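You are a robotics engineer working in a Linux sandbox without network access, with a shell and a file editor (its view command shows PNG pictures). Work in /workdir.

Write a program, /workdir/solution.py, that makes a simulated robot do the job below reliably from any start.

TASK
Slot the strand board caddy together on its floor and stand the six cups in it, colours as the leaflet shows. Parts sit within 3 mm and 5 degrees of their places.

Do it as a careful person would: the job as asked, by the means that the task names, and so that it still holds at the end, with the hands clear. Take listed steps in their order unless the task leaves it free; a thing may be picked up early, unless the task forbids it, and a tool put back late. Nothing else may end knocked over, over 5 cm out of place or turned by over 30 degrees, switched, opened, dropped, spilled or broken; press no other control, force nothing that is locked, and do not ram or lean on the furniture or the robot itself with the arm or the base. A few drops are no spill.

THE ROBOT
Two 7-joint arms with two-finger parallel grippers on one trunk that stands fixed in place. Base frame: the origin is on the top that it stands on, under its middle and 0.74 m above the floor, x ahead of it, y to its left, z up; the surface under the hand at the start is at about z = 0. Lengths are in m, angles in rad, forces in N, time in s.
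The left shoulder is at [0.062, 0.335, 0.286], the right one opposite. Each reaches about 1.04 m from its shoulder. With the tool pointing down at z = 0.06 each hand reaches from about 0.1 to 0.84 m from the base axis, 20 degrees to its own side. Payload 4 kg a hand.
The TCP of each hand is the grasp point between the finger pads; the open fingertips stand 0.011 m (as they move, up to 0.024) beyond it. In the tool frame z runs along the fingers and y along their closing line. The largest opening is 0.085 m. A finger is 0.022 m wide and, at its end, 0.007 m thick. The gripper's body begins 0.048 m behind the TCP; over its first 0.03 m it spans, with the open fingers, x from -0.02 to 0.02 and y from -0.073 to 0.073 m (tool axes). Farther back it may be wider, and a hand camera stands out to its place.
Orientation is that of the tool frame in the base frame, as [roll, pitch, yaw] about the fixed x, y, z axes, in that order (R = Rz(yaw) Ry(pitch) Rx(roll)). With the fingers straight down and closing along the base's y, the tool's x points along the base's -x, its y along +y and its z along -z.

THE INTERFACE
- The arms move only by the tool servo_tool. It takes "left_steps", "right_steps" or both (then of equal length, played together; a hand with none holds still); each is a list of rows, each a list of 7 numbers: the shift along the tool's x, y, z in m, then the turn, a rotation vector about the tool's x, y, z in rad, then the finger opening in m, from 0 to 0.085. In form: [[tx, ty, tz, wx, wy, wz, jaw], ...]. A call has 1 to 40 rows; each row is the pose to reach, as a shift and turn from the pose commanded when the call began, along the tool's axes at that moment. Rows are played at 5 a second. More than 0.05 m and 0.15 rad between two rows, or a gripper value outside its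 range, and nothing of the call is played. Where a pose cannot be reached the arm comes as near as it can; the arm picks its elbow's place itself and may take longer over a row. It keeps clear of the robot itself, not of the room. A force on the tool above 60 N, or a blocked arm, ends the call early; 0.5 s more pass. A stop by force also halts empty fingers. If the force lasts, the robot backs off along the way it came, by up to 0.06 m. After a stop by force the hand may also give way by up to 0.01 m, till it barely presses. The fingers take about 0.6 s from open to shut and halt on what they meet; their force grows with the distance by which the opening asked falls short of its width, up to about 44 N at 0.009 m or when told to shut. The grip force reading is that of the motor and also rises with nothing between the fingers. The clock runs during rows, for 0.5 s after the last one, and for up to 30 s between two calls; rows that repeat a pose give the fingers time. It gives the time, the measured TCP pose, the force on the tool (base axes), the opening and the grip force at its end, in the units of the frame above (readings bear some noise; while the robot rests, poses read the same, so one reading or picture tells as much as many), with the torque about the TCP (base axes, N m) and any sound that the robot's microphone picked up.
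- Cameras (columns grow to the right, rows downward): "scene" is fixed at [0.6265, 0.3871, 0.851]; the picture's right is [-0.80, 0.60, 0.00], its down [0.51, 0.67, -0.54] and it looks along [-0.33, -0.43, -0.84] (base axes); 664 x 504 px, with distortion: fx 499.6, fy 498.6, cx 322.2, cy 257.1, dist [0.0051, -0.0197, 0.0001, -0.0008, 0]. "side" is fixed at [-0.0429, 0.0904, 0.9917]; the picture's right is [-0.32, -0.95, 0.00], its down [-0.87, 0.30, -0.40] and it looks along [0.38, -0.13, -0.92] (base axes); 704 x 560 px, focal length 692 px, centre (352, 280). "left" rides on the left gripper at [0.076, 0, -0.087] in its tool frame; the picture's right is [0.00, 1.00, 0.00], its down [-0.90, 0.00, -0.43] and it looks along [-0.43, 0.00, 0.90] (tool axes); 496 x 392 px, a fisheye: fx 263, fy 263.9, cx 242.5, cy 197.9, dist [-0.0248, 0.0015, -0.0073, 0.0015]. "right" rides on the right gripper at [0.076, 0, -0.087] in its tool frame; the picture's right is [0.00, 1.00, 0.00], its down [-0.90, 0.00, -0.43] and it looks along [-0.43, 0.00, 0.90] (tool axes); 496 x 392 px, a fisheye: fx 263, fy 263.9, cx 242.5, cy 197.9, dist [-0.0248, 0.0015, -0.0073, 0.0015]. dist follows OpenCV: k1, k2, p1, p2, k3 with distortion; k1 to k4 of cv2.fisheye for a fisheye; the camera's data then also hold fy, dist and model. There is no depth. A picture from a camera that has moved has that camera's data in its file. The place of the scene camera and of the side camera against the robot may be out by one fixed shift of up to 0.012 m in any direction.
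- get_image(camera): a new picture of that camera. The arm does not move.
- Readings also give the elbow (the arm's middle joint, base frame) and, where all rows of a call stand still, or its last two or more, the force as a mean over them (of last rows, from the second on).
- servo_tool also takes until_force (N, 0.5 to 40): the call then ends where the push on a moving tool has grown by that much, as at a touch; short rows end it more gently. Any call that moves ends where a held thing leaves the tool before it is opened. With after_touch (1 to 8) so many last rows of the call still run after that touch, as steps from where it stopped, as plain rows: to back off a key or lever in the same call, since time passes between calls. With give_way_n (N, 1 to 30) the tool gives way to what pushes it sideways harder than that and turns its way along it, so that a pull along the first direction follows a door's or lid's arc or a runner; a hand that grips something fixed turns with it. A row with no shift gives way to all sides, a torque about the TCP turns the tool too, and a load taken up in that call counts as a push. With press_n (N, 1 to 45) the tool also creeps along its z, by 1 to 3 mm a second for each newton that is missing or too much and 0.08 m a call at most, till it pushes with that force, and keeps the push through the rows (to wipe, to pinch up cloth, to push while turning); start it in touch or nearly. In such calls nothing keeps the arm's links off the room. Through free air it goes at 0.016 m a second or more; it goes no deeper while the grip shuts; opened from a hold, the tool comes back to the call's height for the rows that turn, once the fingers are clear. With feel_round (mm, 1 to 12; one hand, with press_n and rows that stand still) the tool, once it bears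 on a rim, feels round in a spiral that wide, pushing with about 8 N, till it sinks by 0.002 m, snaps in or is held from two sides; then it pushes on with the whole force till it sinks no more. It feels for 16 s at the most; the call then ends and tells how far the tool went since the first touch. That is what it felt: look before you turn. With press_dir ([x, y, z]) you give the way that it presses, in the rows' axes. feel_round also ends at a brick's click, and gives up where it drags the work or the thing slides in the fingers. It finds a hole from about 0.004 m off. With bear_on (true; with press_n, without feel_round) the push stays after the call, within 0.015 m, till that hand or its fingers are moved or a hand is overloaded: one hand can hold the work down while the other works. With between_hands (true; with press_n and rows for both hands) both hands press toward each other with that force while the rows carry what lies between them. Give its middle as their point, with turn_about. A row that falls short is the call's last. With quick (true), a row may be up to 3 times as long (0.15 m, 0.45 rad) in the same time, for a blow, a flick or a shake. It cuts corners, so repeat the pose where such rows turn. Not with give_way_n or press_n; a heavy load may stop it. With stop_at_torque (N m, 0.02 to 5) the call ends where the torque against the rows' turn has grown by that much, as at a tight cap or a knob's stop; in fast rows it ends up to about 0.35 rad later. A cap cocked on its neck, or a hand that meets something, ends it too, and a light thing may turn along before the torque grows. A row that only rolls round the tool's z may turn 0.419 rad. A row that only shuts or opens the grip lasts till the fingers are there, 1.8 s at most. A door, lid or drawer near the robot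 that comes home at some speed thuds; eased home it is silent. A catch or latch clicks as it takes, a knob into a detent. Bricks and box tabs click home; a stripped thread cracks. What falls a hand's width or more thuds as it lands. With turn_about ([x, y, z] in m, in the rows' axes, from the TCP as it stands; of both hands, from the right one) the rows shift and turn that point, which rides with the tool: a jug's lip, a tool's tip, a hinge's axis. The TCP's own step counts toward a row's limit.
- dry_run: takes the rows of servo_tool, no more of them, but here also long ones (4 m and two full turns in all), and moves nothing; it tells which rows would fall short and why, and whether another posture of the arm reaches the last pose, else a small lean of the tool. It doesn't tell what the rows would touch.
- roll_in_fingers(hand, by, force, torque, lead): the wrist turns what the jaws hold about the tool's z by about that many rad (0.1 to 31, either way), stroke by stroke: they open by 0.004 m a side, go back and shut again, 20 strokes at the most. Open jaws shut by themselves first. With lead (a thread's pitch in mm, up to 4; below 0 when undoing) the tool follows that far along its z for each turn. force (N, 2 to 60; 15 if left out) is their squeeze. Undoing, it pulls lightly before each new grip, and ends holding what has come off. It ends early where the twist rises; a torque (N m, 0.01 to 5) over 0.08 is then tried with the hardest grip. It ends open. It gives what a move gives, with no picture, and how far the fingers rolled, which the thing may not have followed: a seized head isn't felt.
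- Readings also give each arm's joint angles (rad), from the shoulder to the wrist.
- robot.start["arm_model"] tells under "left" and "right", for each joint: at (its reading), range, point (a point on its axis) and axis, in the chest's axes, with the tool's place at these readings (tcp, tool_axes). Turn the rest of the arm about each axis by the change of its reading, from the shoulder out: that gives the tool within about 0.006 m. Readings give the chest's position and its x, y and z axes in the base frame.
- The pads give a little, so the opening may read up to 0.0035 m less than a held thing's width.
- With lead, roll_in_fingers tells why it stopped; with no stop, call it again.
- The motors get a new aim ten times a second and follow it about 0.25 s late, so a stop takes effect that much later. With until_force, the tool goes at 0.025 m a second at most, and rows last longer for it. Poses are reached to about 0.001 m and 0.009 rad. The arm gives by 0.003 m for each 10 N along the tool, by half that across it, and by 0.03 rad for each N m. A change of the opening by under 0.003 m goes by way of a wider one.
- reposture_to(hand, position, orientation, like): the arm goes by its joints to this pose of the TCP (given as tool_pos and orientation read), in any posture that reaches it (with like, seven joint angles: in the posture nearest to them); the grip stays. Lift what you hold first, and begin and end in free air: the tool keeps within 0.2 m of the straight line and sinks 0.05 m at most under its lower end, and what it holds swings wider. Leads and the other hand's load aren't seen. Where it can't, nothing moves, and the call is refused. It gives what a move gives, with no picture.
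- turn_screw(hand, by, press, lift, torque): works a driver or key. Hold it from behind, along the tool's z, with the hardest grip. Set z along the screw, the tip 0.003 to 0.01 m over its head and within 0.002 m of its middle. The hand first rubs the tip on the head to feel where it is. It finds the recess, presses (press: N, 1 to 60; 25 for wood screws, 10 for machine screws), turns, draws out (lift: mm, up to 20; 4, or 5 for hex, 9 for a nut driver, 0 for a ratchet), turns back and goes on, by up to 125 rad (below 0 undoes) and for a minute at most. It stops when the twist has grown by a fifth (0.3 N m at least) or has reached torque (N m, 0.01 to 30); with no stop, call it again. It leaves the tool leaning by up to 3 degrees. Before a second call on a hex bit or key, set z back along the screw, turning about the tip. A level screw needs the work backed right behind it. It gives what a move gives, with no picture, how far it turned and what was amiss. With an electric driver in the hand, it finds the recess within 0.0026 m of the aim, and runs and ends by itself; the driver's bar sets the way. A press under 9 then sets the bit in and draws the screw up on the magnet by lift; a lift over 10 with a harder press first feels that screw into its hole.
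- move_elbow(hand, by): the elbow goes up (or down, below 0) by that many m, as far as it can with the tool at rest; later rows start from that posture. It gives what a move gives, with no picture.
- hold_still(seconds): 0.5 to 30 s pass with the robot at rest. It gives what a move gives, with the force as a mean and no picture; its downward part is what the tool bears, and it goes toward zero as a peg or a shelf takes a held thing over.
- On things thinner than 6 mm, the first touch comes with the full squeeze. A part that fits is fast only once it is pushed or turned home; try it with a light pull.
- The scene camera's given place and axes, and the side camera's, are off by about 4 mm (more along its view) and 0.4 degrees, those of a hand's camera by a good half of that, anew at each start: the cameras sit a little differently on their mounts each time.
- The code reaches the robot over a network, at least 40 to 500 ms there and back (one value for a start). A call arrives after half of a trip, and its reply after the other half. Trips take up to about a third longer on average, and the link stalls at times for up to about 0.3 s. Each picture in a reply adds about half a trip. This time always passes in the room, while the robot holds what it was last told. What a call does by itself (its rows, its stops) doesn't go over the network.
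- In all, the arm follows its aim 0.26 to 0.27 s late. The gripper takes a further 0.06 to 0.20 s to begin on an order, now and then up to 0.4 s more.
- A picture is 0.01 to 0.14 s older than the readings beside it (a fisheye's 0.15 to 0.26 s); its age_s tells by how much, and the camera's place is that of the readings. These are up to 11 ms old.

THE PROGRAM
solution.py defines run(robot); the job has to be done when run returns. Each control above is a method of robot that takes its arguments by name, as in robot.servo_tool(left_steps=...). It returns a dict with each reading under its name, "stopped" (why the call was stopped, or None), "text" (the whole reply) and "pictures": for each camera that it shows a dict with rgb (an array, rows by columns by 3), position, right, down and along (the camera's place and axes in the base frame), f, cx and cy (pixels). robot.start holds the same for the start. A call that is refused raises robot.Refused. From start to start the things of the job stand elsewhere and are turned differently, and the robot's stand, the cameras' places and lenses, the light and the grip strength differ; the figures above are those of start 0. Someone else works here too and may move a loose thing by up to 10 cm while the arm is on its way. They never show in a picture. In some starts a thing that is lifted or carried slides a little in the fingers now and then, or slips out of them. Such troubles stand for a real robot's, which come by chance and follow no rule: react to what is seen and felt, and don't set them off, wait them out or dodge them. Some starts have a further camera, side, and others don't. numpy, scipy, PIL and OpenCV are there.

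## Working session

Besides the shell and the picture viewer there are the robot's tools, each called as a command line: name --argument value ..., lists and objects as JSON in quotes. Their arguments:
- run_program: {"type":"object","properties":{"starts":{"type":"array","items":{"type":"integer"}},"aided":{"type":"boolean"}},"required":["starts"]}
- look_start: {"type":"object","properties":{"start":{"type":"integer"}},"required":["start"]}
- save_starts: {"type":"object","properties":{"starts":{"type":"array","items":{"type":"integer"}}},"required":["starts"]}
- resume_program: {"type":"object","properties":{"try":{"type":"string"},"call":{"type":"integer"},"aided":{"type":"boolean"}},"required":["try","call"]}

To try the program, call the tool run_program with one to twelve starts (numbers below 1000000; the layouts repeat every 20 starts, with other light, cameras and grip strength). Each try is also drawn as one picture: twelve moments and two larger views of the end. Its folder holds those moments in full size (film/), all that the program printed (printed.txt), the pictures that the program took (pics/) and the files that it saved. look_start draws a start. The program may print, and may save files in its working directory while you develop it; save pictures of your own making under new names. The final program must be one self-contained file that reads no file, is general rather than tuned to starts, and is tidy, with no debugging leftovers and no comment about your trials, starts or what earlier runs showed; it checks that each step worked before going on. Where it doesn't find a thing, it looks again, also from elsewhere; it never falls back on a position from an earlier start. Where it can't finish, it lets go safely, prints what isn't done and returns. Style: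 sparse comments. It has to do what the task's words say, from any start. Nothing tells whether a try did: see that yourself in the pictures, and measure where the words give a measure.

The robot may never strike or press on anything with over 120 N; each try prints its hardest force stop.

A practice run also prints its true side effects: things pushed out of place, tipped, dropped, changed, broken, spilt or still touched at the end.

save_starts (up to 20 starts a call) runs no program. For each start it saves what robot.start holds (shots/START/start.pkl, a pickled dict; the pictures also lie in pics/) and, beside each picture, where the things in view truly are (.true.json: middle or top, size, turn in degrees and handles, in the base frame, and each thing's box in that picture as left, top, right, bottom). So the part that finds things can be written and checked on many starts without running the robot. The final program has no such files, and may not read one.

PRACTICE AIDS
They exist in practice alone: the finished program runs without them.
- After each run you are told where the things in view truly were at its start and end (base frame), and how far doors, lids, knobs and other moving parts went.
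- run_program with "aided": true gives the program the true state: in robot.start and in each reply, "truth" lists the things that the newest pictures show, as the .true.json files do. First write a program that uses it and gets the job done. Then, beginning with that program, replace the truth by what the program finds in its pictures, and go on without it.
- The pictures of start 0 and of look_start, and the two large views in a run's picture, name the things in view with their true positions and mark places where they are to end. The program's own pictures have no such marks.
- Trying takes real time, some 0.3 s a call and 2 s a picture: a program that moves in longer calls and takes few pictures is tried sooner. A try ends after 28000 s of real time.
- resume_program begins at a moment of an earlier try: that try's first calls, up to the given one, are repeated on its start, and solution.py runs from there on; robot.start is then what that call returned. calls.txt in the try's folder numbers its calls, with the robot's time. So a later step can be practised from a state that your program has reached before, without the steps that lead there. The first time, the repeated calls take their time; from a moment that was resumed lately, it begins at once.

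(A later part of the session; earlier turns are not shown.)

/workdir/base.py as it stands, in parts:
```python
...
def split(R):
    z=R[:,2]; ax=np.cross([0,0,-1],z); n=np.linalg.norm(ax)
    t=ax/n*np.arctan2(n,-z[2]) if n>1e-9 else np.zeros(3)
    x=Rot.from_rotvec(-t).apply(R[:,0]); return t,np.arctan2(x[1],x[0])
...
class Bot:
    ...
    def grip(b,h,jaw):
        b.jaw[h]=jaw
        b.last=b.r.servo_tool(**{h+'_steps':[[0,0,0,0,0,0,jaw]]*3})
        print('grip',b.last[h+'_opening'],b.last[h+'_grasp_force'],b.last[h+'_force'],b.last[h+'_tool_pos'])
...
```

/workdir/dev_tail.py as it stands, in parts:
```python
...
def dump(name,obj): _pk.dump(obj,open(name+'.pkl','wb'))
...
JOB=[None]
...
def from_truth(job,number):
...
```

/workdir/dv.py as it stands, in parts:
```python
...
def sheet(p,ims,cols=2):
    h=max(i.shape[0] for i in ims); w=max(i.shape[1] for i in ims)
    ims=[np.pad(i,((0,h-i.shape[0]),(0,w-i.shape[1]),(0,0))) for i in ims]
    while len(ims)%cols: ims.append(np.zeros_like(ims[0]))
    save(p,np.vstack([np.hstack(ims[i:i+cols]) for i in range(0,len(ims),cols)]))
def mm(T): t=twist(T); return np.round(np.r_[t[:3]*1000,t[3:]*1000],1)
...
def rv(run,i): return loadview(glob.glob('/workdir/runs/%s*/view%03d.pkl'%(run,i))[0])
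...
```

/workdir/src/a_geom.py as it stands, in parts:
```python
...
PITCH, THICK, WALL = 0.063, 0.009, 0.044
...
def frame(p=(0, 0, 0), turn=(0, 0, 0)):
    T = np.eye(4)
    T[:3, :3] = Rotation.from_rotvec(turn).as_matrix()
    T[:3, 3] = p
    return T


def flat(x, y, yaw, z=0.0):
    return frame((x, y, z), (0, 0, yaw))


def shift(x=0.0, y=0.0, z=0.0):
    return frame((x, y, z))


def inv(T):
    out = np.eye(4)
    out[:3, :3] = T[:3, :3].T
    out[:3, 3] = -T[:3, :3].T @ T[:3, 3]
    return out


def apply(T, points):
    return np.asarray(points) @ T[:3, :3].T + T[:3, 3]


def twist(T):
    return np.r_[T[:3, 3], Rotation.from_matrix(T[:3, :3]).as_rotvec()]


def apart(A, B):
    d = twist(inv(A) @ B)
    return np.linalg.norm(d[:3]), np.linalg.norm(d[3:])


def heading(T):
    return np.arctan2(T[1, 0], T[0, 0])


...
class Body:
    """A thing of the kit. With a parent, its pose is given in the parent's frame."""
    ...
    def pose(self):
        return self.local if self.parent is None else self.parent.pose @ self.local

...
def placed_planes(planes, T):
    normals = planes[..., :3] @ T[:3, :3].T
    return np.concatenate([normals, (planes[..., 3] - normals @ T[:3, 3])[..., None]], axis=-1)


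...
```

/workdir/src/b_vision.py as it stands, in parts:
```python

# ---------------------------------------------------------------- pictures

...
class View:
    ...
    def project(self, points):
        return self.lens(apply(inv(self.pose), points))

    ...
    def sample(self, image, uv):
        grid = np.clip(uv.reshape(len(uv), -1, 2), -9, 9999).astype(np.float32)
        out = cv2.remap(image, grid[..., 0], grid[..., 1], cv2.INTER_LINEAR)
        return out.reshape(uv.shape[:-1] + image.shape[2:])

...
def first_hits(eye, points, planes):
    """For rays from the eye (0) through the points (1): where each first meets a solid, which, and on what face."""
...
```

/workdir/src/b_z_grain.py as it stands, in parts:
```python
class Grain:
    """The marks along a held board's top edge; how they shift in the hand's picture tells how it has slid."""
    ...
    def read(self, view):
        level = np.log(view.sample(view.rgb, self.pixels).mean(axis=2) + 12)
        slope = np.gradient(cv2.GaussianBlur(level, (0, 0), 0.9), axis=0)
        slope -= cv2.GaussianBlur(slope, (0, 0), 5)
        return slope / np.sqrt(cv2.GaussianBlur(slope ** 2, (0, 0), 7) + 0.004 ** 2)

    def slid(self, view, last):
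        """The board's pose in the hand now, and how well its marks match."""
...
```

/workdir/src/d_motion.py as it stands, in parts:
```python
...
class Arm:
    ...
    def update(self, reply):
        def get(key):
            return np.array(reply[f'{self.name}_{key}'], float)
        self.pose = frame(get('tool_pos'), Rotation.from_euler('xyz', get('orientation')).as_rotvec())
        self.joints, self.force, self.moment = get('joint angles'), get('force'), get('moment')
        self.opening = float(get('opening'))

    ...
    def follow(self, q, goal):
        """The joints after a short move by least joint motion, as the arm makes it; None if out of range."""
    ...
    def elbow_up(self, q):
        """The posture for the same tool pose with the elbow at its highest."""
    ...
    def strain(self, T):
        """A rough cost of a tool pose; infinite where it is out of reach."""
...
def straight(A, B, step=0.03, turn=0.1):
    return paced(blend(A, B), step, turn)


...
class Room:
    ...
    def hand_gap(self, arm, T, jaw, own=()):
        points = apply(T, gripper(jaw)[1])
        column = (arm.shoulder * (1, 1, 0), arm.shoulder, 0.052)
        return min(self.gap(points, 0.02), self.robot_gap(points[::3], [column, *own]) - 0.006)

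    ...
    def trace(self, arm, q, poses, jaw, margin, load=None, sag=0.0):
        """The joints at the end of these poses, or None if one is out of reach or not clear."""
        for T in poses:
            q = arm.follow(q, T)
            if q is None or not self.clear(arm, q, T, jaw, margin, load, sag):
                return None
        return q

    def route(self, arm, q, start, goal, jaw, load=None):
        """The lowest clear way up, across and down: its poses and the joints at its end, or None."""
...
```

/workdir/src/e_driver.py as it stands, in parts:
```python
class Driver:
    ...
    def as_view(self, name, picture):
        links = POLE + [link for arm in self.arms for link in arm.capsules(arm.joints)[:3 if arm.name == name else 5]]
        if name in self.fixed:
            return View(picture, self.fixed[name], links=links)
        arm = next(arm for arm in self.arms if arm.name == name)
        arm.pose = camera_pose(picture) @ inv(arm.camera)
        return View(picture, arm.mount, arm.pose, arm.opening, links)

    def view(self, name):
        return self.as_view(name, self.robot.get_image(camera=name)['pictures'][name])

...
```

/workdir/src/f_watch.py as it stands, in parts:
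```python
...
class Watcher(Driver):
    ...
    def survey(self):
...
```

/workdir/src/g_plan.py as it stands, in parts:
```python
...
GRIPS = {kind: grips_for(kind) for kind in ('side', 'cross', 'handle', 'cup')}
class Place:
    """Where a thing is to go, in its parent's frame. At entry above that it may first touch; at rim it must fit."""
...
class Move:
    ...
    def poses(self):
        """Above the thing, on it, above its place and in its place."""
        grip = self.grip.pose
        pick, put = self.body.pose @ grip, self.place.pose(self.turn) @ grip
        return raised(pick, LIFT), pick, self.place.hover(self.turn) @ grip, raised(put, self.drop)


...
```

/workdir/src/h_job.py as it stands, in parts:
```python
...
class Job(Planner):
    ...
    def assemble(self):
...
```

View /workdir/v/a.png

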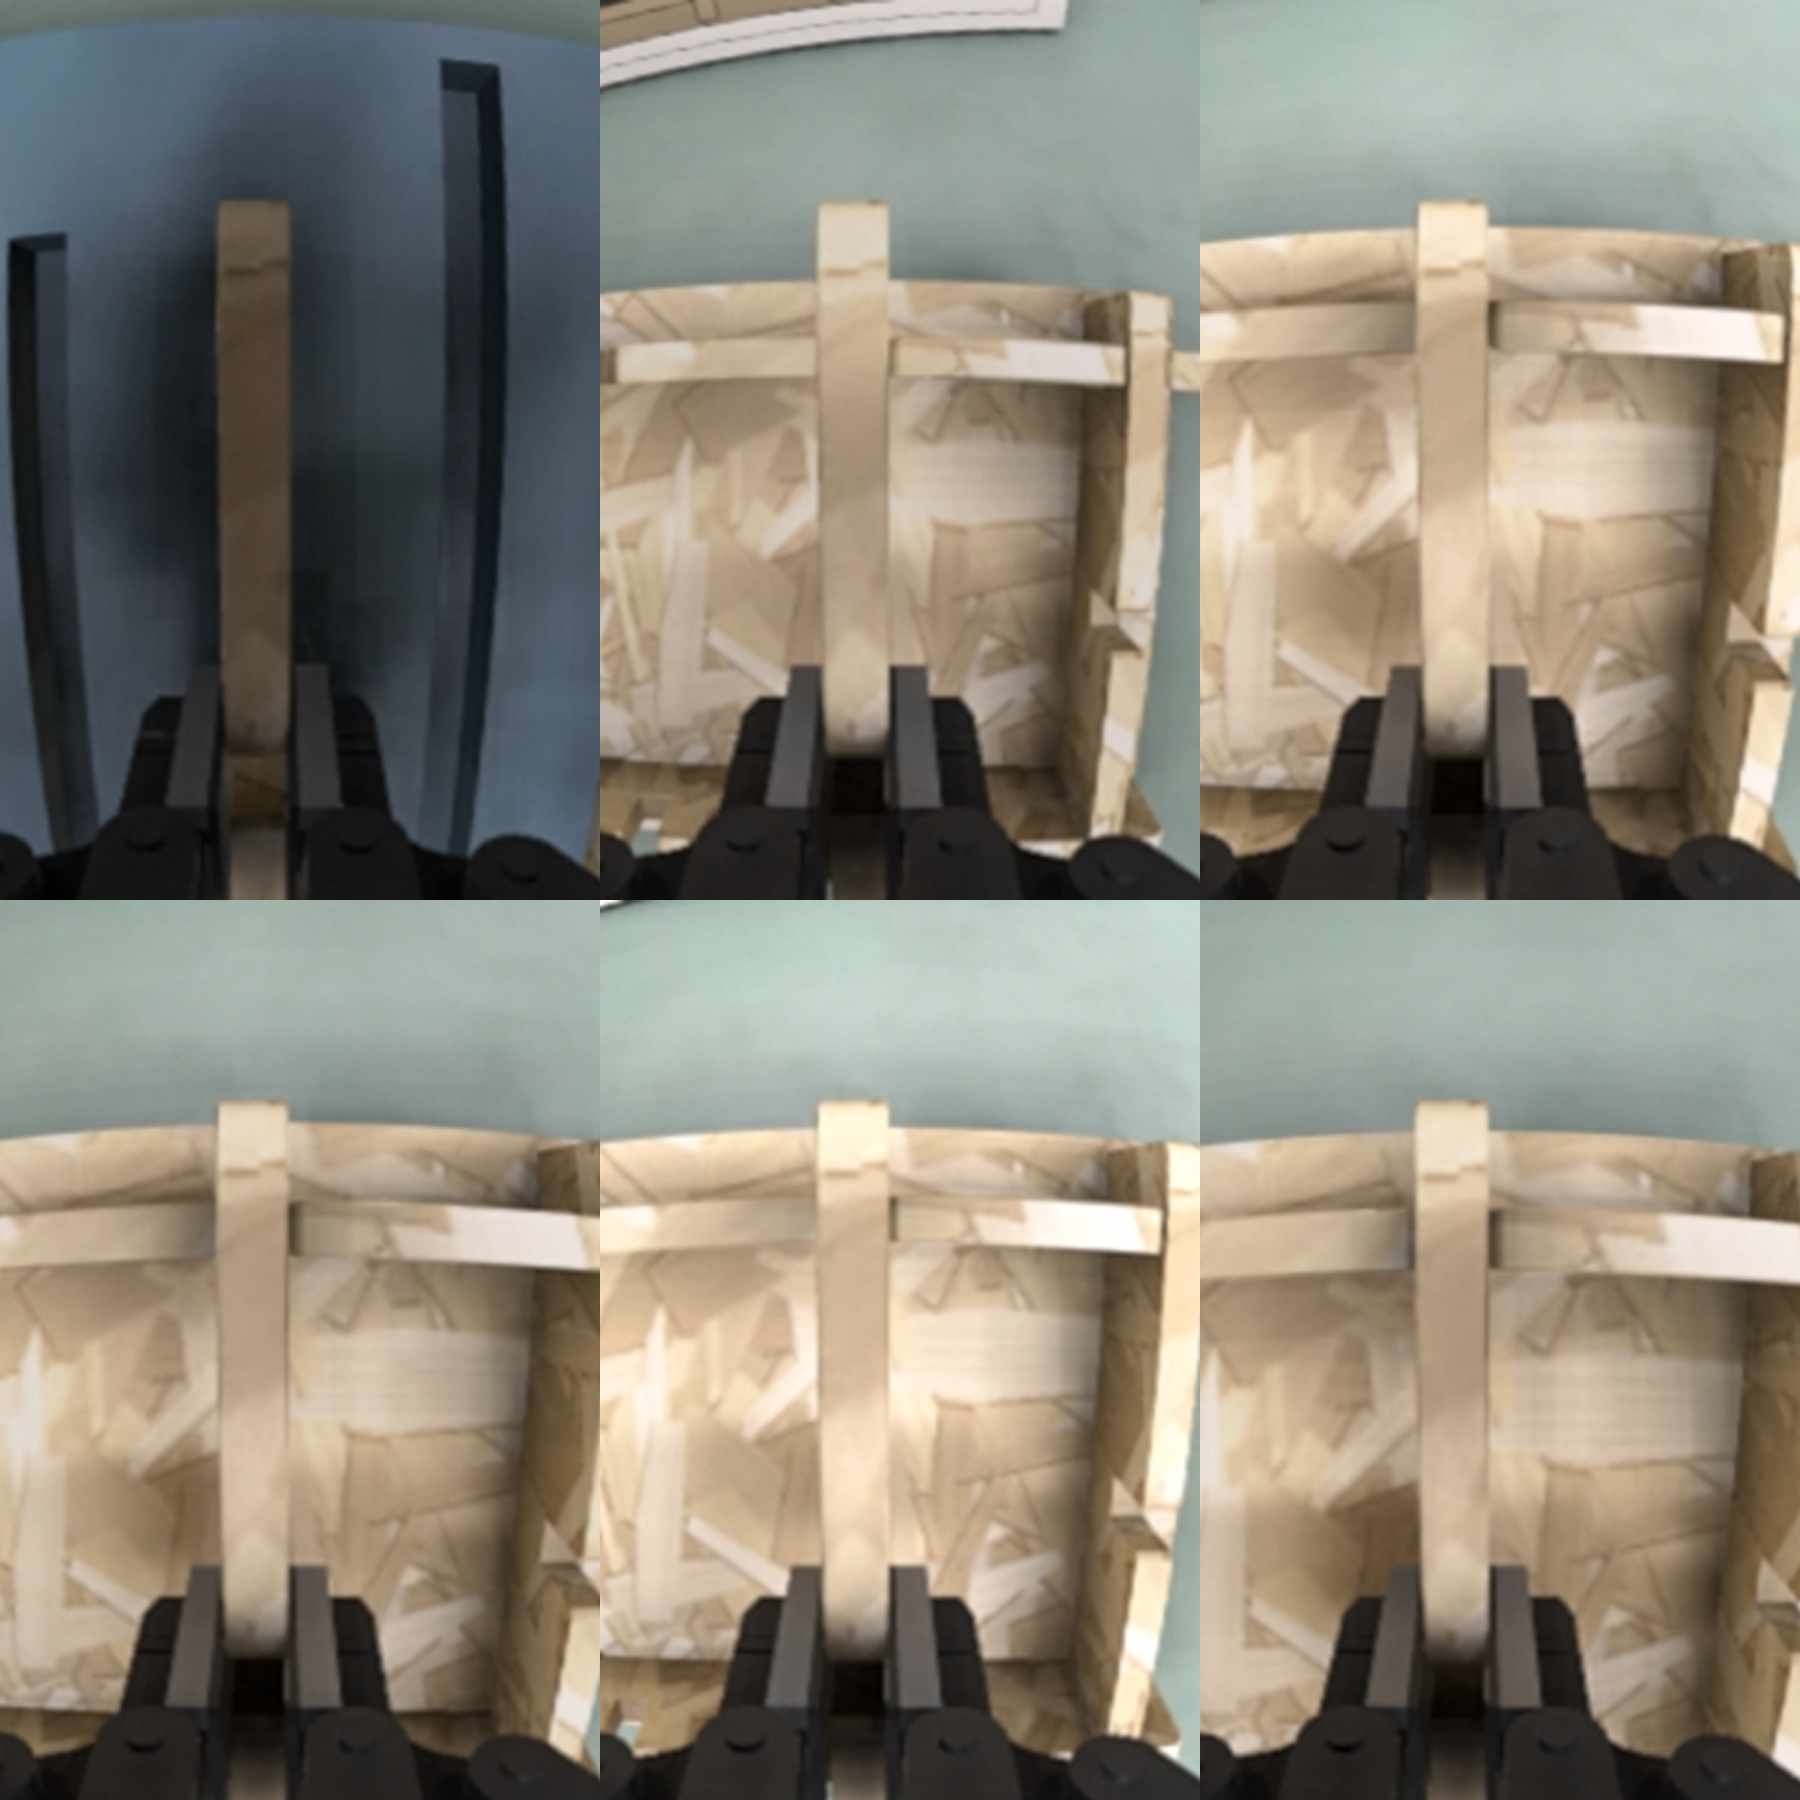

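```bash
cd /workdir && cat > t24.py <<'E'
exec(open('dv.py').read())
import re
def sequences(run):
    out=[]; cur=None
    for l in open('runs/%s/log.txt'%run):
        m=re.match(r'\d+ look#(\d+) (\w+) (board)?',l)
        if m and m.group(3): cur=[m.group(2),int(m.group(1))]; out.append(cur)
        elif m and cur: cur.append(int(m.group(1)))
        elif ' home h' in l or '==' in l: cur=None
    return out
def load(run,seq):
    v0=rv(run,seq[1]); T=min((T for k,c,T in v0.things if k==seq[0]),key=lambda T:np.linalg.norm(T[:2,3]-v0.hand[:2,3]))
    return v0,Body(seq[0],inv(v0.hand)@T),[rv(run,i) for i in seq[2:]]
if __name__=='__main__':
  for run in sys.argv[1:]:
    for seq in sequences(run):
        v0,b,vs=load(run,seq); g=Grain(v0,b); last=b.local; o=[]
        for v in vs[:7]:
            last,m=g.slid(v,last); d=mm(last@inv(b.local))[[0,2,4]]; o.append('%.1f %.1f %.0f (%.2f)'%(*d,m))
        print(run[:3],seq[0],seq[1],' | '.join(o))
E
python t24.py 012_start8 012_start15; cat t14.py | head -30
```

```text
012 side 7 0.0 -0.0 0 (0.65) | 0.0 -0.0 0 (0.56)
012 side 13 -0.0 0.0 0 (0.65) | -0.0 -0.5 -4 (0.69)
012 cross 19 0.0 0.0 0 (0.79) | 0.0 0.0 0 (0.82) | 0.0 0.0 0 (0.83)
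012 cross 26 -0.8 3.7 79 (0.52) | -0.8 3.7 79 (0.51) | -0.8 3.7 79 (0.53) | -0.8 3.6 81 (0.54) | -0.8 3.5 81 (0.52) | -0.8 3.4 81 (0.51) | -0.8 3.2 82 (0.52)
012 handle 50 0.0 0.0 0 (0.92) | 0.0 0.0 0 (0.91) | 0.0 0.0 0 (0.88) | 0.0 0.1 -8 (0.86) | 0.1 -0.1 -9 (0.86) | 0.1 -0.1 -9 (0.87) | 0.1 -0.1 -9 (0.87)
012 cross 63 0.0 0.0 0 (0.62) | 0.0 0.0 0 (0.70)
012 cross 69 0.0 0.0 0 (0.77) | 0.0 0.0 0 (0.79) | 0.0 0.0 0 (0.79) | 0.0 0.0 0 (0.79) | 0.0 0.0 0 (0.78) | 0.0 0.0 0 (0.79)
012 handle 79 0.0 0.0 0 (0.86) | 0.0 0.0 0 (0.83) | 0.0 0.0 0 (0.82) | 0.0 0.0 0 (0.82)
012 side 7 -0.0 0.0 0 (0.68) | -0.0 0.0 0 (0.63) | 0.1 0.5 3 (0.62)
012 side 14 -0.0 5.4 1 (0.56) | -0.1 5.5 -5 (0.49)
012 cross 20 0.1 4.8 1 (0.66) | 0.1 4.8 1 (0.68) | 0.1 4.7 4 (0.69)
012 cross 27 0.1 2.5 4 (0.67) | 0.1 2.4 7 (0.69)
012 handle 33 -0.0 0.0 0 (0.76) | -0.0 0.0 0 (0.73) | -0.0 0.0 0 (0.72) | -0.0 0.0 0 (0.72) | -0.0 0.0 0 (0.70) | 0.1 0.0 -5 (0.70) | -0.0 0.0 -0 (0.73)
012 cross 47 -0.0 -0.0 0 (0.82) | -0.0 -0.0 0 (0.85)
012 cross 53 -0.0 0.0 0 (0.79) | -0.0 0.0 0 (0.80) | -0.0 0.0 0 (0.83)
012 handle 60 -0.1 0.5 1 (0.66) | -0.0 -0.0 0 (0.69)
from dv import *
sets=[('009_start8',a,b) for a,b in [(7,10),(18,22),(26,30),(34,44),(48,53),(57,63),(67,73),(77,80)]]+[('009_start7',7,17),('009_start15',7,17)]
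for run,a,b in sets:
    v=rv(run,a); k,c,T=min([t for t in v.things if t[0] in RACK_ORDER],key=lambda t:np.linalg.norm(t[2][:2,3]-v.hand[:2,3]))
    class A: pose=v.hand
    body=Body(k,inv(v.hand)@T,A); l0=body.local
    scene=[Body(kk,TT,colour=cc) for kk,cc,TT in v.things if TT is not T]
    f=Fit([v],[body],scene+[body],{body:np.array([0.003,0.0005,0.002,0.005,0.02,0.005])},(0.003,0.0015,0.0008))
    print(run,k,a,'fit',mm(body.local@inv(l0)),'sd',np.round(f.spread[body]*1000,1),'ag %.2f %d'%f.agreement())
    g=Grain(v,body); last=body.local; out=[]
    for i in range(a+1,b+1):
        try: w=rv(run,i)
        except IndexError: break
        t=time.time(); last,m=g.slid(w,last); out.append('%s %.2f'%(mm(last@inv(body.local))[[0,2,4]],m))
    print('    ',' '.join(out).replace('  ',' ').replace('  ',' '),'%.1fs'%(time.time()-t))
```

```bash
cd /workdir && cat > t22.py <<'E'
exec(open('t24.py').read().split("if __name__")[0])
ims=[]
for run,first in (('012_start8',26),('012_start15',14),('012_start15',27),('012_start8',13)):
    seq=[s for s in sequences(run) if s[1]==first][0]
    v0,b,vs=load(run,seq); g=Grain(v0,b)
    for v in (v0,vs[0]):
        now=g.read(v); print(run,first,'still match %.2f'%((g.marks*now[g.used]).sum()/np.sqrt((g.marks**2).sum()*(now[g.used]**2).sum())))
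        raw=v.sample(v.rgb,g.pixels); raw=raw/raw.mean()*150
        m=np.repeat((128+60*now)[...,None],3,2); m[np.setdiff1d(np.arange(len(m)),g.used)]*=[1,.5,.5]
        ims+=[cv2.resize(x.astype(np.float32),None,fx=6,fy=2.5,interpolation=cv2.INTER_NEAREST) for x in (raw,m)]
    ims.append(np.zeros((5,5,3)))
sheet('v/a.png',ims,len(ims))
E
python t22.py
```

```text
012_start8 26 still match 1.00
012_start8 26 still match 0.46
012_start15 14 still match 1.00
012_start15 14 still match 0.12
012_start15 27 still match 1.00
012_start15 27 still match 0.29
012_start8 13 still match 1.00
012_start8 13 still match 0.65
```

View /workdir/v/a.png

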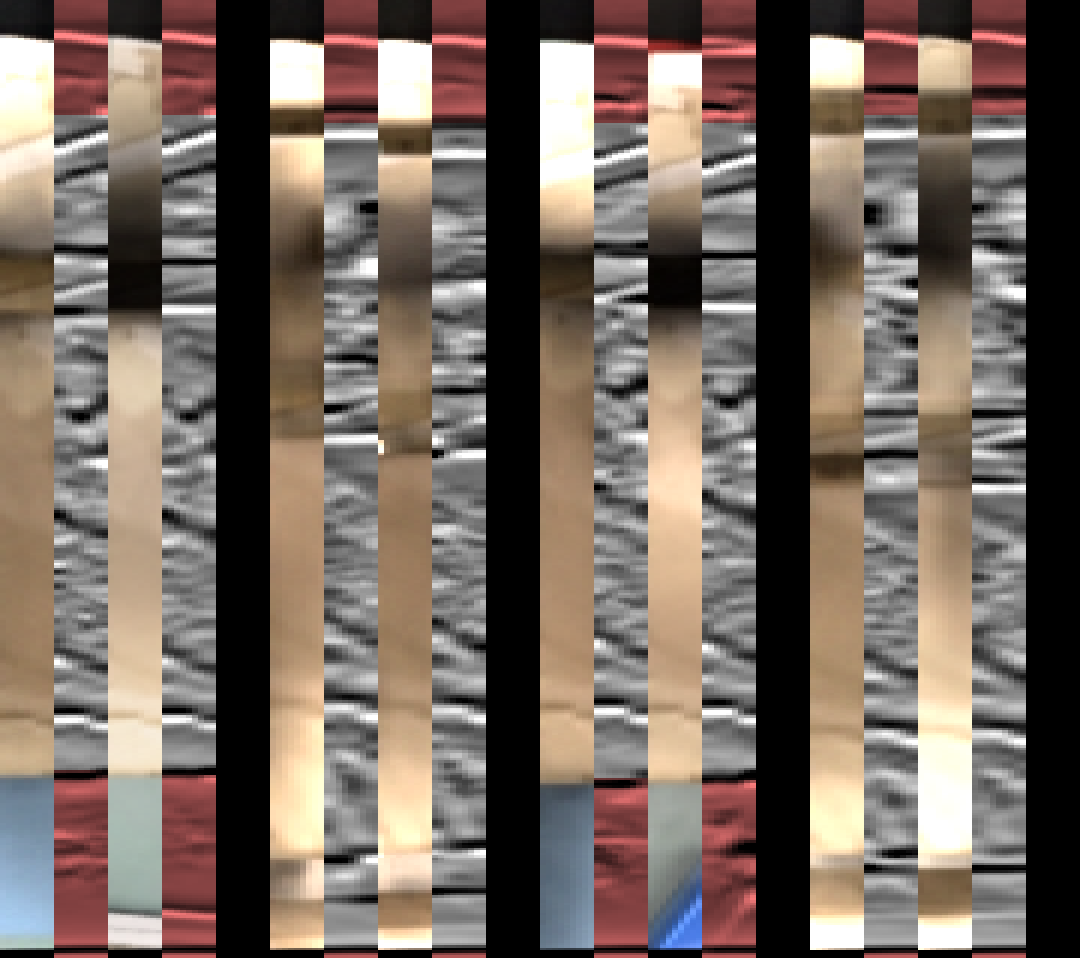

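```bash
cd /workdir && cat > src/b_z_grain.py <<'E'


class Grain:
    """The marks along a held board's top edge; how they shift in the hand's picture tells how it has slid."""

    def __init__(self, view, body):
        self.first, self.eye = body.local, (inv(view.hand) @ view.pose)[:3, 3]
        self.angles = np.arange(-1.12, 0.33, 1 / view.focal[1])
        rays = np.c_[np.sin(self.angles), 0 * self.angles, np.cos(self.angles)]
        eye = self.eye * (1, 0, 1) + (0, body.local[1, 3], 0)
        span = first_hits(eye, eye + rays, placed_planes(body.shape.planes, body.local))[0]
        on_board = np.isfinite(span)
        points = eye + np.interp(self.angles, self.angles[on_board], span[on_board])[:, None] * rays
        self.pixels = view.project(apply(view.hand, points[:, None] + np.outer(np.linspace(-0.003, 0.003, 9), (0, 1, 0))))
        level = view.sample(view.rgb, self.pixels).mean(axis=(1, 2))
        past_palm = np.cumsum(level > 0.7 * np.median(level)) > 1
        self.used = np.flatnonzero(np.convolve(on_board & (past_palm | (self.angles > -0.96)), np.ones(7), 'same') > 6.5)
        self.points, self.marks = points[self.used], self.read(view)[self.used]

    def read(self, view):
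        level = np.log(view.sample(view.rgb, self.pixels).mean(axis=2) + 12)
        slope = np.gradient(cv2.GaussianBlur(level, (0, 0), 0.9), axis=0)
        slope -= cv2.GaussianBlur(slope, (0, 0), 5)
        return slope / np.sqrt(cv2.GaussianBlur(slope ** 2, (0, 0), 7) + 0.004 ** 2)

    def slid(self, view, last):
        """The board's pose in the hand now, and how well its marks match."""
        now = self.read(view)
        table = np.pad(self.marks @ now.T, ((0, 0), (1, 2))) / np.sqrt((self.marks ** 2).sum() * (now[self.used] ** 2).sum())
        x, z, rows = self.points[:, 0], self.points[:, 2], np.arange(len(self.points))
        best = before = twist(last @ inv(self.first))[[0, 2, 4]]
        for steps, counts in (((0.0005, 0.0008, 0.014), (12, 22, 10)), ((0.0002, 0.0003, 0.004), (5, 6, 6)),
                              ((0.00007, 0.0001, 0.0013), (4, 5, 4))):
            grid = np.stack(np.meshgrid(*(s * np.arange(-n, n + 1) for s, n in zip(steps, counts))), axis=-1).reshape(-1, 3) + best
            dx, dz, pitch = grid.T[..., None].astype(np.float32)
            cos, sin = np.cos(pitch), np.sin(pitch)
            angle = np.arctan2(cos * x + sin * z + dx - self.eye[0], cos * z - sin * x + dz - self.eye[2])
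            at = np.clip((angle - self.angles[0]) / (self.angles[1] - self.angles[0]) + 1, 0, len(now) + 1)
            low = at.astype(int)
            match = (table[rows, low] * (low + 1 - at) + table[rows, low + 1] * (at - low)).sum(axis=1)
            pick = np.argmax(match - 0.03 * np.sqrt(np.abs(grid - before) / (0.002, 0.005, 0.006)).sum(axis=1))
            best = grid[pick]
        return frame((best[0], 0, best[1]), (0, best[2], 0)) @ self.first, match[pick]
E
python t24.py 012_start8 012_start15; ls runs; python t14.py | grep -v fit | cut -c1-200
```

```text
012 side 7 0.0 -0.0 0 (0.66) | 0.0 -0.0 0 (0.58)
012 side 13 -0.0 0.0 0 (0.66) | -0.0 0.0 0 (0.70)
012 cross 19 0.0 0.0 0 (0.81) | 0.0 0.0 0 (0.83) | 0.0 0.0 0 (0.84)
012 cross 26 -0.0 0.0 0 (0.48) | -0.0 0.0 0 (0.49) | -0.0 0.0 0 (0.50) | -0.0 0.0 0 (0.50) | -0.0 0.0 0 (0.50) | -0.0 0.0 0 (0.49) | -0.0 0.0 0 (0.50)
012 handle 50 0.0 0.0 0 (0.92) | 0.0 0.0 0 (0.90) | 0.0 0.0 0 (0.88) | 0.0 0.0 0 (0.83) | 0.0 0.0 0 (0.84) | 0.0 0.0 0 (0.83) | 0.0 0.0 0 (0.83)
012 cross 63 0.0 0.0 0 (0.64) | 0.0 0.0 0 (0.72)
012 cross 69 0.0 0.0 0 (0.78) | 0.0 0.0 0 (0.80) | 0.0 0.0 0 (0.80) | 0.0 0.0 0 (0.80) | 0.0 0.0 0 (0.79) | 0.0 0.0 0 (0.80)
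012 handle 79 0.0 0.0 0 (0.86) | 0.0 0.0 0 (0.82) | 0.0 0.0 0 (0.82) | 0.0 0.0 0 (0.82)
012 side 7 -0.0 0.0 0 (0.70) | -0.0 0.0 0 (0.65) | -0.0 0.0 0 (0.63)
012 side 14 -0.0 5.2 0 (0.57) | -0.0 5.2 0 (0.49)
012 cross 20 -0.0 4.9 0 (0.68) | -0.0 4.9 0 (0.71) | -0.0 4.9 0 (0.71)
012 cross 27 -0.0 2.7 0 (0.69) | -0.0 2.7 0 (0.70)
012 handle 33 -0.0 0.0 0 (0.77) | -0.0 0.0 0 (0.74) | -0.0 0.0 0 (0.74) | -0.0 0.0 0 (0.73) | -0.0 0.0 0 (0.72) | -0.0 0.0 0 (0.72) | -0.0 0.0 0 (0.74)
012 cross 47 -0.0 -0.0 0 (0.83) | -0.0 -0.0 0 (0.86)
012 cross 53 -0.0 0.0 0 (0.81) | -0.0 0.0 0 (0.81) | -0.0 0.0 0 (0.84)
012 handle 60 -0.0 -0.0 0 (0.68) | -0.0 -0.0 0 (0.70)
002_start1
003_start1
004_start7
005_start15
006_start15
007_start15
008_start15
009_start15
009_start7
009_start8
010_start8
011_start8
012_start15
012_start7
012_start8
     [-0. 0. 0.] 0.95 [-0. 0. 0.] 0.80 [-0. 0. 0.] 0.81 0.5s
     [-0. 0. 0.] 0.87 [-0. 0. 0.] 0.69 [-0.3 -0.2 0. ] 0.68 [-0.3 -0.2 0. ] 0.67 1.5s
     [-0. 0. 0.] 0.87 [-0. 0. 0.] 0.77 [-0.5 0. 19.3] 0.79 [ 0.1 -0.7 19.3] 0.60 0.4s
     [ 0. -0. 0.] 0.68 [0. 0.6 0. ] 0.50 [0. 0.6 0. ] 0.52 [0. 0.6 0. ] 0.52 [0. 0.6 0. ] 0.53 [0. 0.6 0. ] 0.52 [0. 0.6 0. ] 0.52 [0. 0.6 0. ] 0.50 [0. 0.6 0. ] 0.52 [ 0. -0. 0.] 0.74 0.4s
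     [0. 0. 0.] 0.95 [0. 0. 0.] 0.93 [0. 0. 0.] 0.93 [0. 0. 0.] 0.94 [0. 0. 0.] 0.93 0.5s
     [0. 0. 0.] 0.81 [0. 0. 0.] 0.66 [0. 0. 0.] 0.69 [0. 0. 0.] 0.72 [0. 0. 0.] 0.71 [0. 0. 0.] 0.59 0.5s
     [0. 0. 0.] 0.85 [0. 0. 0.] 0.76 [0. 0. 0.] 0.82 [ 0.3 0. -7.3] 0.78 [-0. 0.2 -7.3] 0.80 [-0. 0.2 -7.3] 0.77 0.5s
     [0. 0. 0.] 0.95 [0. 0. 0.] 0.87 [0. 0. 0.] 0.88 0.6s
     [-0. -0. 0.] 0.87 [-0. 6.6 0. ] 0.60 [-0. 6.6 0. ] 0.63 [-0. 6.6 0. ] 0.62 [-0. 6.6 0. ] 0.62 [-0. 6.6 0. ] 0.61 [-0. 6.6 0. ] 0.63 [-0. 6.6 0. ] 0.64 [-0.1 6.6 0. ] 0.65 [-0.1 6.6 0. ] 0.64 0.6s
     [0. 0. 0.] 0.91 [0. 6.6 0. ] 0.75 [ 0.4 12.1 0. ] 0.62 [ 0.4 12.1 0. ] 0.58 [ 0.4 12.1 0. ] 0.59 [ 0.4 12.1 0. ] 0.62 [ 0.4 12.1 0. ] 0.60 [ 0.4 12.1 0. ] 0.61 [ 0.4 11.8 0. ] 0.58 [ 0.4 11.8 0. 
```

```bash
cd /workdir && cat t10.py; cat t21.py | head -20
```

```text
# kinematic stand-in: checks the planning on all layouts
import sys,time,glob
exec(''.join(open(f).read() for f in sorted(glob.glob('/workdir/src/*.py')))+open('dev_tail.py').read())
def LOG(what,*a):
    if what=='say' and a[0]=='==': g=JOB[0].lastmove.grip; print(' %s%s%s%s(%.0f)'%(a[1][0].upper(),a[2].split()[0][:2],'p' if g.width<0.003 else '',('/%.1f'%np.arccos(-g.pose[2,2])).replace('/0.0',''),time.time()-T0[0]),end='',flush=True); T0[0]=time.time()
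T0=[0]
class Fake:
    def __init__(s,start):
        s.start=start; s.state=dict(start); s.arms={n:Arm(n,start) for n in('left','right')}
    def servo_tool(s,until_force=None,**k):
        (key,rows),=k.items(); a=s.arms[key[:-6]]; base=a.aim; assert len(rows)<=40
        last=np.eye(4)
        for r in rows:
            D=frame(r[:3],r[3:6]); d=apart(last,D); assert d[0]<0.05 and d[1]<0.15,d; last=D
            a.aim=base@D; q=a.follow(a.joints,a.aim)
            if q is None: print('     unreachable',mm(a.aim)[:3])
            else: a.joints=q
        return s.report(a,rows[-1][6])
    def move_elbow(s,hand,by):
        a=s.arms[hand]; a.joints=a.elbow_up(a.joints); print('^',end=''); return s.report(a,s.state[hand+'_opening'])
    def report(s,a,jaw):
        n=a.name; s.state.update({n+'_tool_pos':a.aim[:3,3],n+'_orientation':Rotation.from_matrix(a.aim[:3,:3]).as_euler('xyz'),n+'_joint angles':a.joints,n+'_opening':jaw,'stopped':None})
        return dict(s.state)
_p=Job.plan
def plan(s,*a):
    s.lastmove=_p(s,*a); return s.lastmove
Job.plan=plan
Job.look=lambda *a,**k:None
Job.view=lambda *a:None
Fit=lambda *a,**k:None
for s in map(int,sys.argv[1:]):
    print('\nstart',s,end=':'); T0[0]=time.time()
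    r=Fake(_pk.load(open(f'shots/{s}/start.pkl','rb')))
    job=Job(r); JOB[0]=job; job.active=None
    job.survey(); from_truth(job,s); job.pattern=[['blue','yellow','red'],['red','yellow','blue']]
    try: job.assemble()
    except Trouble as e: print('  TROUBLE',e,job.active.name,np.round(job.active.joints,2),np.round(job.active.polar(job.active.aim),2),'goal',np.round(job.active.polar(job.lastmove.poses()[0]),2) if job.lastmove else None,np.round(job.active.polar(job.lastmove.poses()[2]),2) if job.lastmove else None)
from dv import *
def err(T,b,sym):
    d=inv(b.pose)@T; return np.hypot(*d[:2,3])*1000,abs(np.degrees(wrap(heading(d)*sym)/sym))
for run,n in [('009_start7',7),('009_start8',8),('009_start15',15)]+[(None,int(k)) for k in sys.argv[1:]]:
    t=time.time(); vs=all_views(run,n); j=truth(n); f=Findings(vs)
    ce=np.array([min(err(c.pose,b,4) for b in j.cups if b.colour==c.colour) for c in f.cups])
    print(n,'floor %.0f %.0f'%err(f.floor.pose,j.floor,2),'rack %.0f %.0f'%err(f.rack.pose,j.rack,1),'cups',ce.max(axis=0).round(),'leaf',[mm(b.pose)[[0,1,5]].round().tolist() for b in f.leaflets],''.join(c[0] for c in f.pattern or []),f.table.round(2),f.missing,'%.0fs'%(time.time()-t))
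```

```bash
cd /workdir && cat > fake.py <<'E'
# kinematic stand-in: checks the planning on all layouts
import sys,time,glob,os,types
exec(''.join(open(f).read() for f in sorted(glob.glob('/workdir/src/*.py')))+open('dev_tail.py').read())
def LOG(what,*a):
    if what=='say' and a[0]=='==': g=JOB[0].lastmove.grip; print(' %s%s%s%s(%.0f)'%(a[1][0].upper(),a[2].split()[0][:2],'p' if g.width<0.003 else '',('/%.1f'%np.arccos(-g.pose[2,2])).replace('/0.0',''),time.time()-T0[0]),end='',flush=True); T0[0]=time.time()
T0=[0]
class Fake:
    def __init__(s,start):
        s.start=start; s.state=dict(start); s.arms={n:Arm(n,start) for n in('left','right')}; s.rows=0
    def servo_tool(s,until_force=None,**k):
        (key,rows),=k.items(); a=s.arms[key[:-6]]; base=a.aim; assert len(rows)<=40
        last=np.eye(4); s.rows+=len(rows)+3
        for r in rows:
            D=frame(r[:3],r[3:6]); d=apart(last,D); assert d[0]<0.05 and d[1]<0.15,d; last=D
            a.aim=base@D; q=a.follow(a.joints,a.aim)
            if q is None: print('     unreachable',mm(a.aim)[:3])
            else: a.joints=q
        return s.report(a,rows[-1][6] or JOB[0].lastmove.grip.width)
    def move_elbow(s,hand,by):
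        a=s.arms[hand]; a.joints=a.elbow_up(a.joints); print('^',end=''); return s.report(a,s.state[hand+'_opening'])
    def report(s,a,jaw):
        n=a.name; s.state.update({n+'_tool_pos':a.aim[:3,3],n+'_orientation':Rotation.from_matrix(a.aim[:3,:3]).as_euler('xyz'),n+'_joint angles':a.joints,n+'_opening':jaw,'stopped':None})
        return dict(s.state)
_p=Job.plan
def plan(s,*a,**k):
    s.lastmove=_p(s,*a,**k); return s.lastmove
Job.plan=plan
Job.look=lambda *a,**k:True
Job.view=lambda *a:None
class Fit:
    def __init__(s,*a,**k): pass
    def agreement(s,*a,**k): return 1,100
_F=Findings
def make(s):
    r=Fake(_pk.load(open(f'shots/{s}/start.pkl','rb')))
    job=Job(r); JOB[0]=job
    p='ck/found%d.pkl'%s
    if not os.path.exists(p):
        f=_F([job.as_view(n,pic) for n,pic in r.start['pictures'].items()]); _pk.dump((f.table,f.corner,f.elbow_room),open(p,'wb'))
    f=_F.__new__(_F); f.table,f.corner,f.elbow_room=_pk.load(open(p,'rb'))
    j=types.SimpleNamespace(things=[]); from_truth(j,s)
    f.floor,f.rack,f.boards,f.cups,f.missing=j.floor,j.rack,j.boards,j.cups,[]; f.leaflets=[b for b in j.things if b.kind=='leaflet']
    f.pattern=('blue','yellow','red','red','yellow','blue')
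    globals()['Findings']=lambda v:f
    job.survey(); return job
E
cat > t10.py <<'E'
exec(open('fake.py').read())
for s in map(int,sys.argv[1:]):
    print('\nstart',s,end=':'); T0[0]=time.time()
    job=make(s)
    try: job.assemble(); print(' rows',job.robot.rows,end='')
    except Trouble as e: print('  TROUBLE',e,job.active.name,job.walls.round(2))
E
(timeout 570 python t10.py 0 1 2 3 4 5 6 7 8 9 > o1.txt 2>&1 & timeout 570 python t10.py 12 10 11 13 14 15 16 17 18 19 > o2.txt 2>&1; wait); cut -c1-260 o1.txt o2.txt
```

```text
start 0:^^^ Lsi(22) Lsi(1) Lcr(1) Lcr(1) Lha(1) Lcr(1) Lcr(1) Lha(1)^ Rye(4) Ryep(2) Rblp(3)^ Lrep(5) Lrep(2) Rblp(3) rows 2743
start 1:^^^ Rsi(20) Rsi(1) Rcr(1) Rcr(1) Rha/0.2(1) Rcr(1) Rcr/0.2(1) Rha(1) Rye(2) Ryep/0.2(2) Rblp(3) Rrep(3) Rrep(2)^ Lblp(3) rows 2595
start 2:^ Rsi(21) Rsi/0.2(1) Rcr(1) Rcr(1) Rha(1) Rcr(1) Rcr/0.2(1) Rha(1) Rye(3)^ Ryep(3) Rblp(3)^^ Lrep(5)^ Rrep/0.2(3) Lblp(5) rows 2762
start 3: Rsi(23) Rsi(1) Rcr(2) Rcr(1) Rha(1) Rcr(1) Rcr(1) Rha(1) Rye(2) Rye(2) Rblp(2) Rrep(3) Rrep/0.5(2)^ Rblp(2) rows 2475
start 4:^ Lsi(19)^ Lsi(1) Lcr(1) Lcr(1)^ Lha(1) Lcr(1) Lcr(1) Lha(1) Lye(3) Lye/0.7(47) Lye(2) Lblp/0.5(27)^^^ Rrep(92)^ Rrep(2) Rbl(25)^ Lblp(3) rows 2880
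start 5:^^^ Rsi/0.2(19) Rsi/0.2(1) Rcr/0.2(2) Rcr/0.2(1) Rha/0.2(1) Rcr/0.2(1) Rcr/0.2(1) Rha/0.2(1) Rye(3) Rye(2) Rblp(3) Rrep(3) Rrep(3)^ Lblp(3) rows 2606
start 6:^ Rsi(21)^ Rsi/0.5(17)^ Lcr/0.2(10)^^ Rcr(2) Rha(1) Rcr/0.2(1) Lcr(1) Lha/0.2(1)^ Lyep/0.2(4) Lye/0.4(2)^^ Lblp(3) Lrep/0.2(3)^^^ Rrep(3) Rblp(2) rows 2841
start 7:^ Lsi(21) Lsi(1) Lcr(1) Lcr(1) Lha(1) Lcr(1) Lcr(1) Lha(1) Rye(4) Rye(2) Rblp(2)

start 12: Lsi(25)^ Lsi/0.2(1) Lcr(1)^ Lcr/0.2(1) Lha(2) Lcr(1) Lcr(1) Lha(1) Lyep/0.2(12)^ Lye(2)^^ Rye/0.2(14)^ Rblp/0.2(3) Rrep(3)
```

```bash
cd /workdir && export OMP_NUM_THREADS=1 OPENBLAS_NUM_THREADS=1; (timeout 560 python t10.py 7 8 9 10 11 13 14 15 16 17 18 19 > o1.txt 2>&1 &) ; cat > t25.py <<'E'
exec(open('fake.py').read())
job=make(12)
print(mm(job.floor.pose),[ (c.colour,mm(c.pose)[:2]) for c in job.things if c.kind=='cup'],job.walls)
fl=job.floor
for b,T in zip(job.found.boards,[shift(0,-PITCH),flat(-1.5*PITCH,0,np.pi/2),flat(-.5*PITCH,0,np.pi/2),shift(0,PITCH),flat(.5*PITCH,0,np.pi/2),flat(1.5*PITCH,0,np.pi/2),np.eye(4)]): b.parent,b.local=fl,T
cup=job.found.cups[0]
for column,row in itertools.product((1,0,2),(0,1)):
    side=1-2*row; place=Place(fl,shift((column-1)*PITCH,side*PITCH/2,0),WALL,aside=side*0.008)
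    print(column,row,mm(place.pose(0))[:2],end=' ')
    for arm in job.arms:
        room=job.room(arm,[cup],True); n=[0,0,0]; best=[]
        for grip,turn in itertools.product(GRIPS['cup'],np.arange(0,6,np.pi/2)):
            if not np.allclose(np.cos(heading(grip.pose))**2,1) or grip.pose[1,3]<0: continue
            m=Move(arm,cup,grip,place,turn); _,_,hover,put=m.poses()
            if np.isfinite(arm.strain(hover)+arm.strain(put)):
                n[0]+=1
                if room.hand_gap(arm,put,grip.jaw)>0.003:
                    n[1]+=1
                    w=room.route(arm,arm.ready_joints,arm.ready,hover,grip.jaw)
                    if w and room.trace(arm,w[1],straight(hover,put),grip.jaw,0.002) is not None: n[2]+=1; best.append(round(grip.cost+arm.strain(put),1))
        print(arm.name,n,sorted(best)[:3],end=' ')
    print()
E
timeout 500 python t25.py
```

```text
[ 157.  -149.    12.     0.     0.  3106.7] [('red', array([ 390., -150.])), ('red', array([ 411., -380.])), ('yellow', array([ 165., -344.])), ('yellow', array([ 380., -550.])), ('blue', array([ 174., -447.])), ('blue', array([ 275., -361.]))] [0.683 0.475]
1 0 [ 155.9 -180.5] left [56, 6, 4] [0.0, 0.7, 1.0] right [14, 0, 0] [] 
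1 1 [ 158.1 -117.5] left [60, 18, 16] [0.0, 0.4, 0.7] right [28, 12, 10] [0.4, np.float64(1.3), 1.4] 
0 0 [ 218.9 -182.7] left [64, 16, 16] [0.0, 0.4, 0.7] right [32, 4, 1] [np.float64(2.4)] 
0 1 [ 221.1 -119.7] left [70, 24, 24] [0.0, 0.4, 0.7] right [48, 24, 22] [np.float64(0.3), 0.4, np.float64(0.7)] 
2 0 [  92.9 -178.3] left [52, 6, 0] [] right [8, 0, 0] [] 
2 1 [  95.1 -115.3] left [52, 10, 10] [0.0, 0.4, 0.7] right [18, 6, 6] [np.float64(0.5), np.float64(1.5), 2.0] 
```

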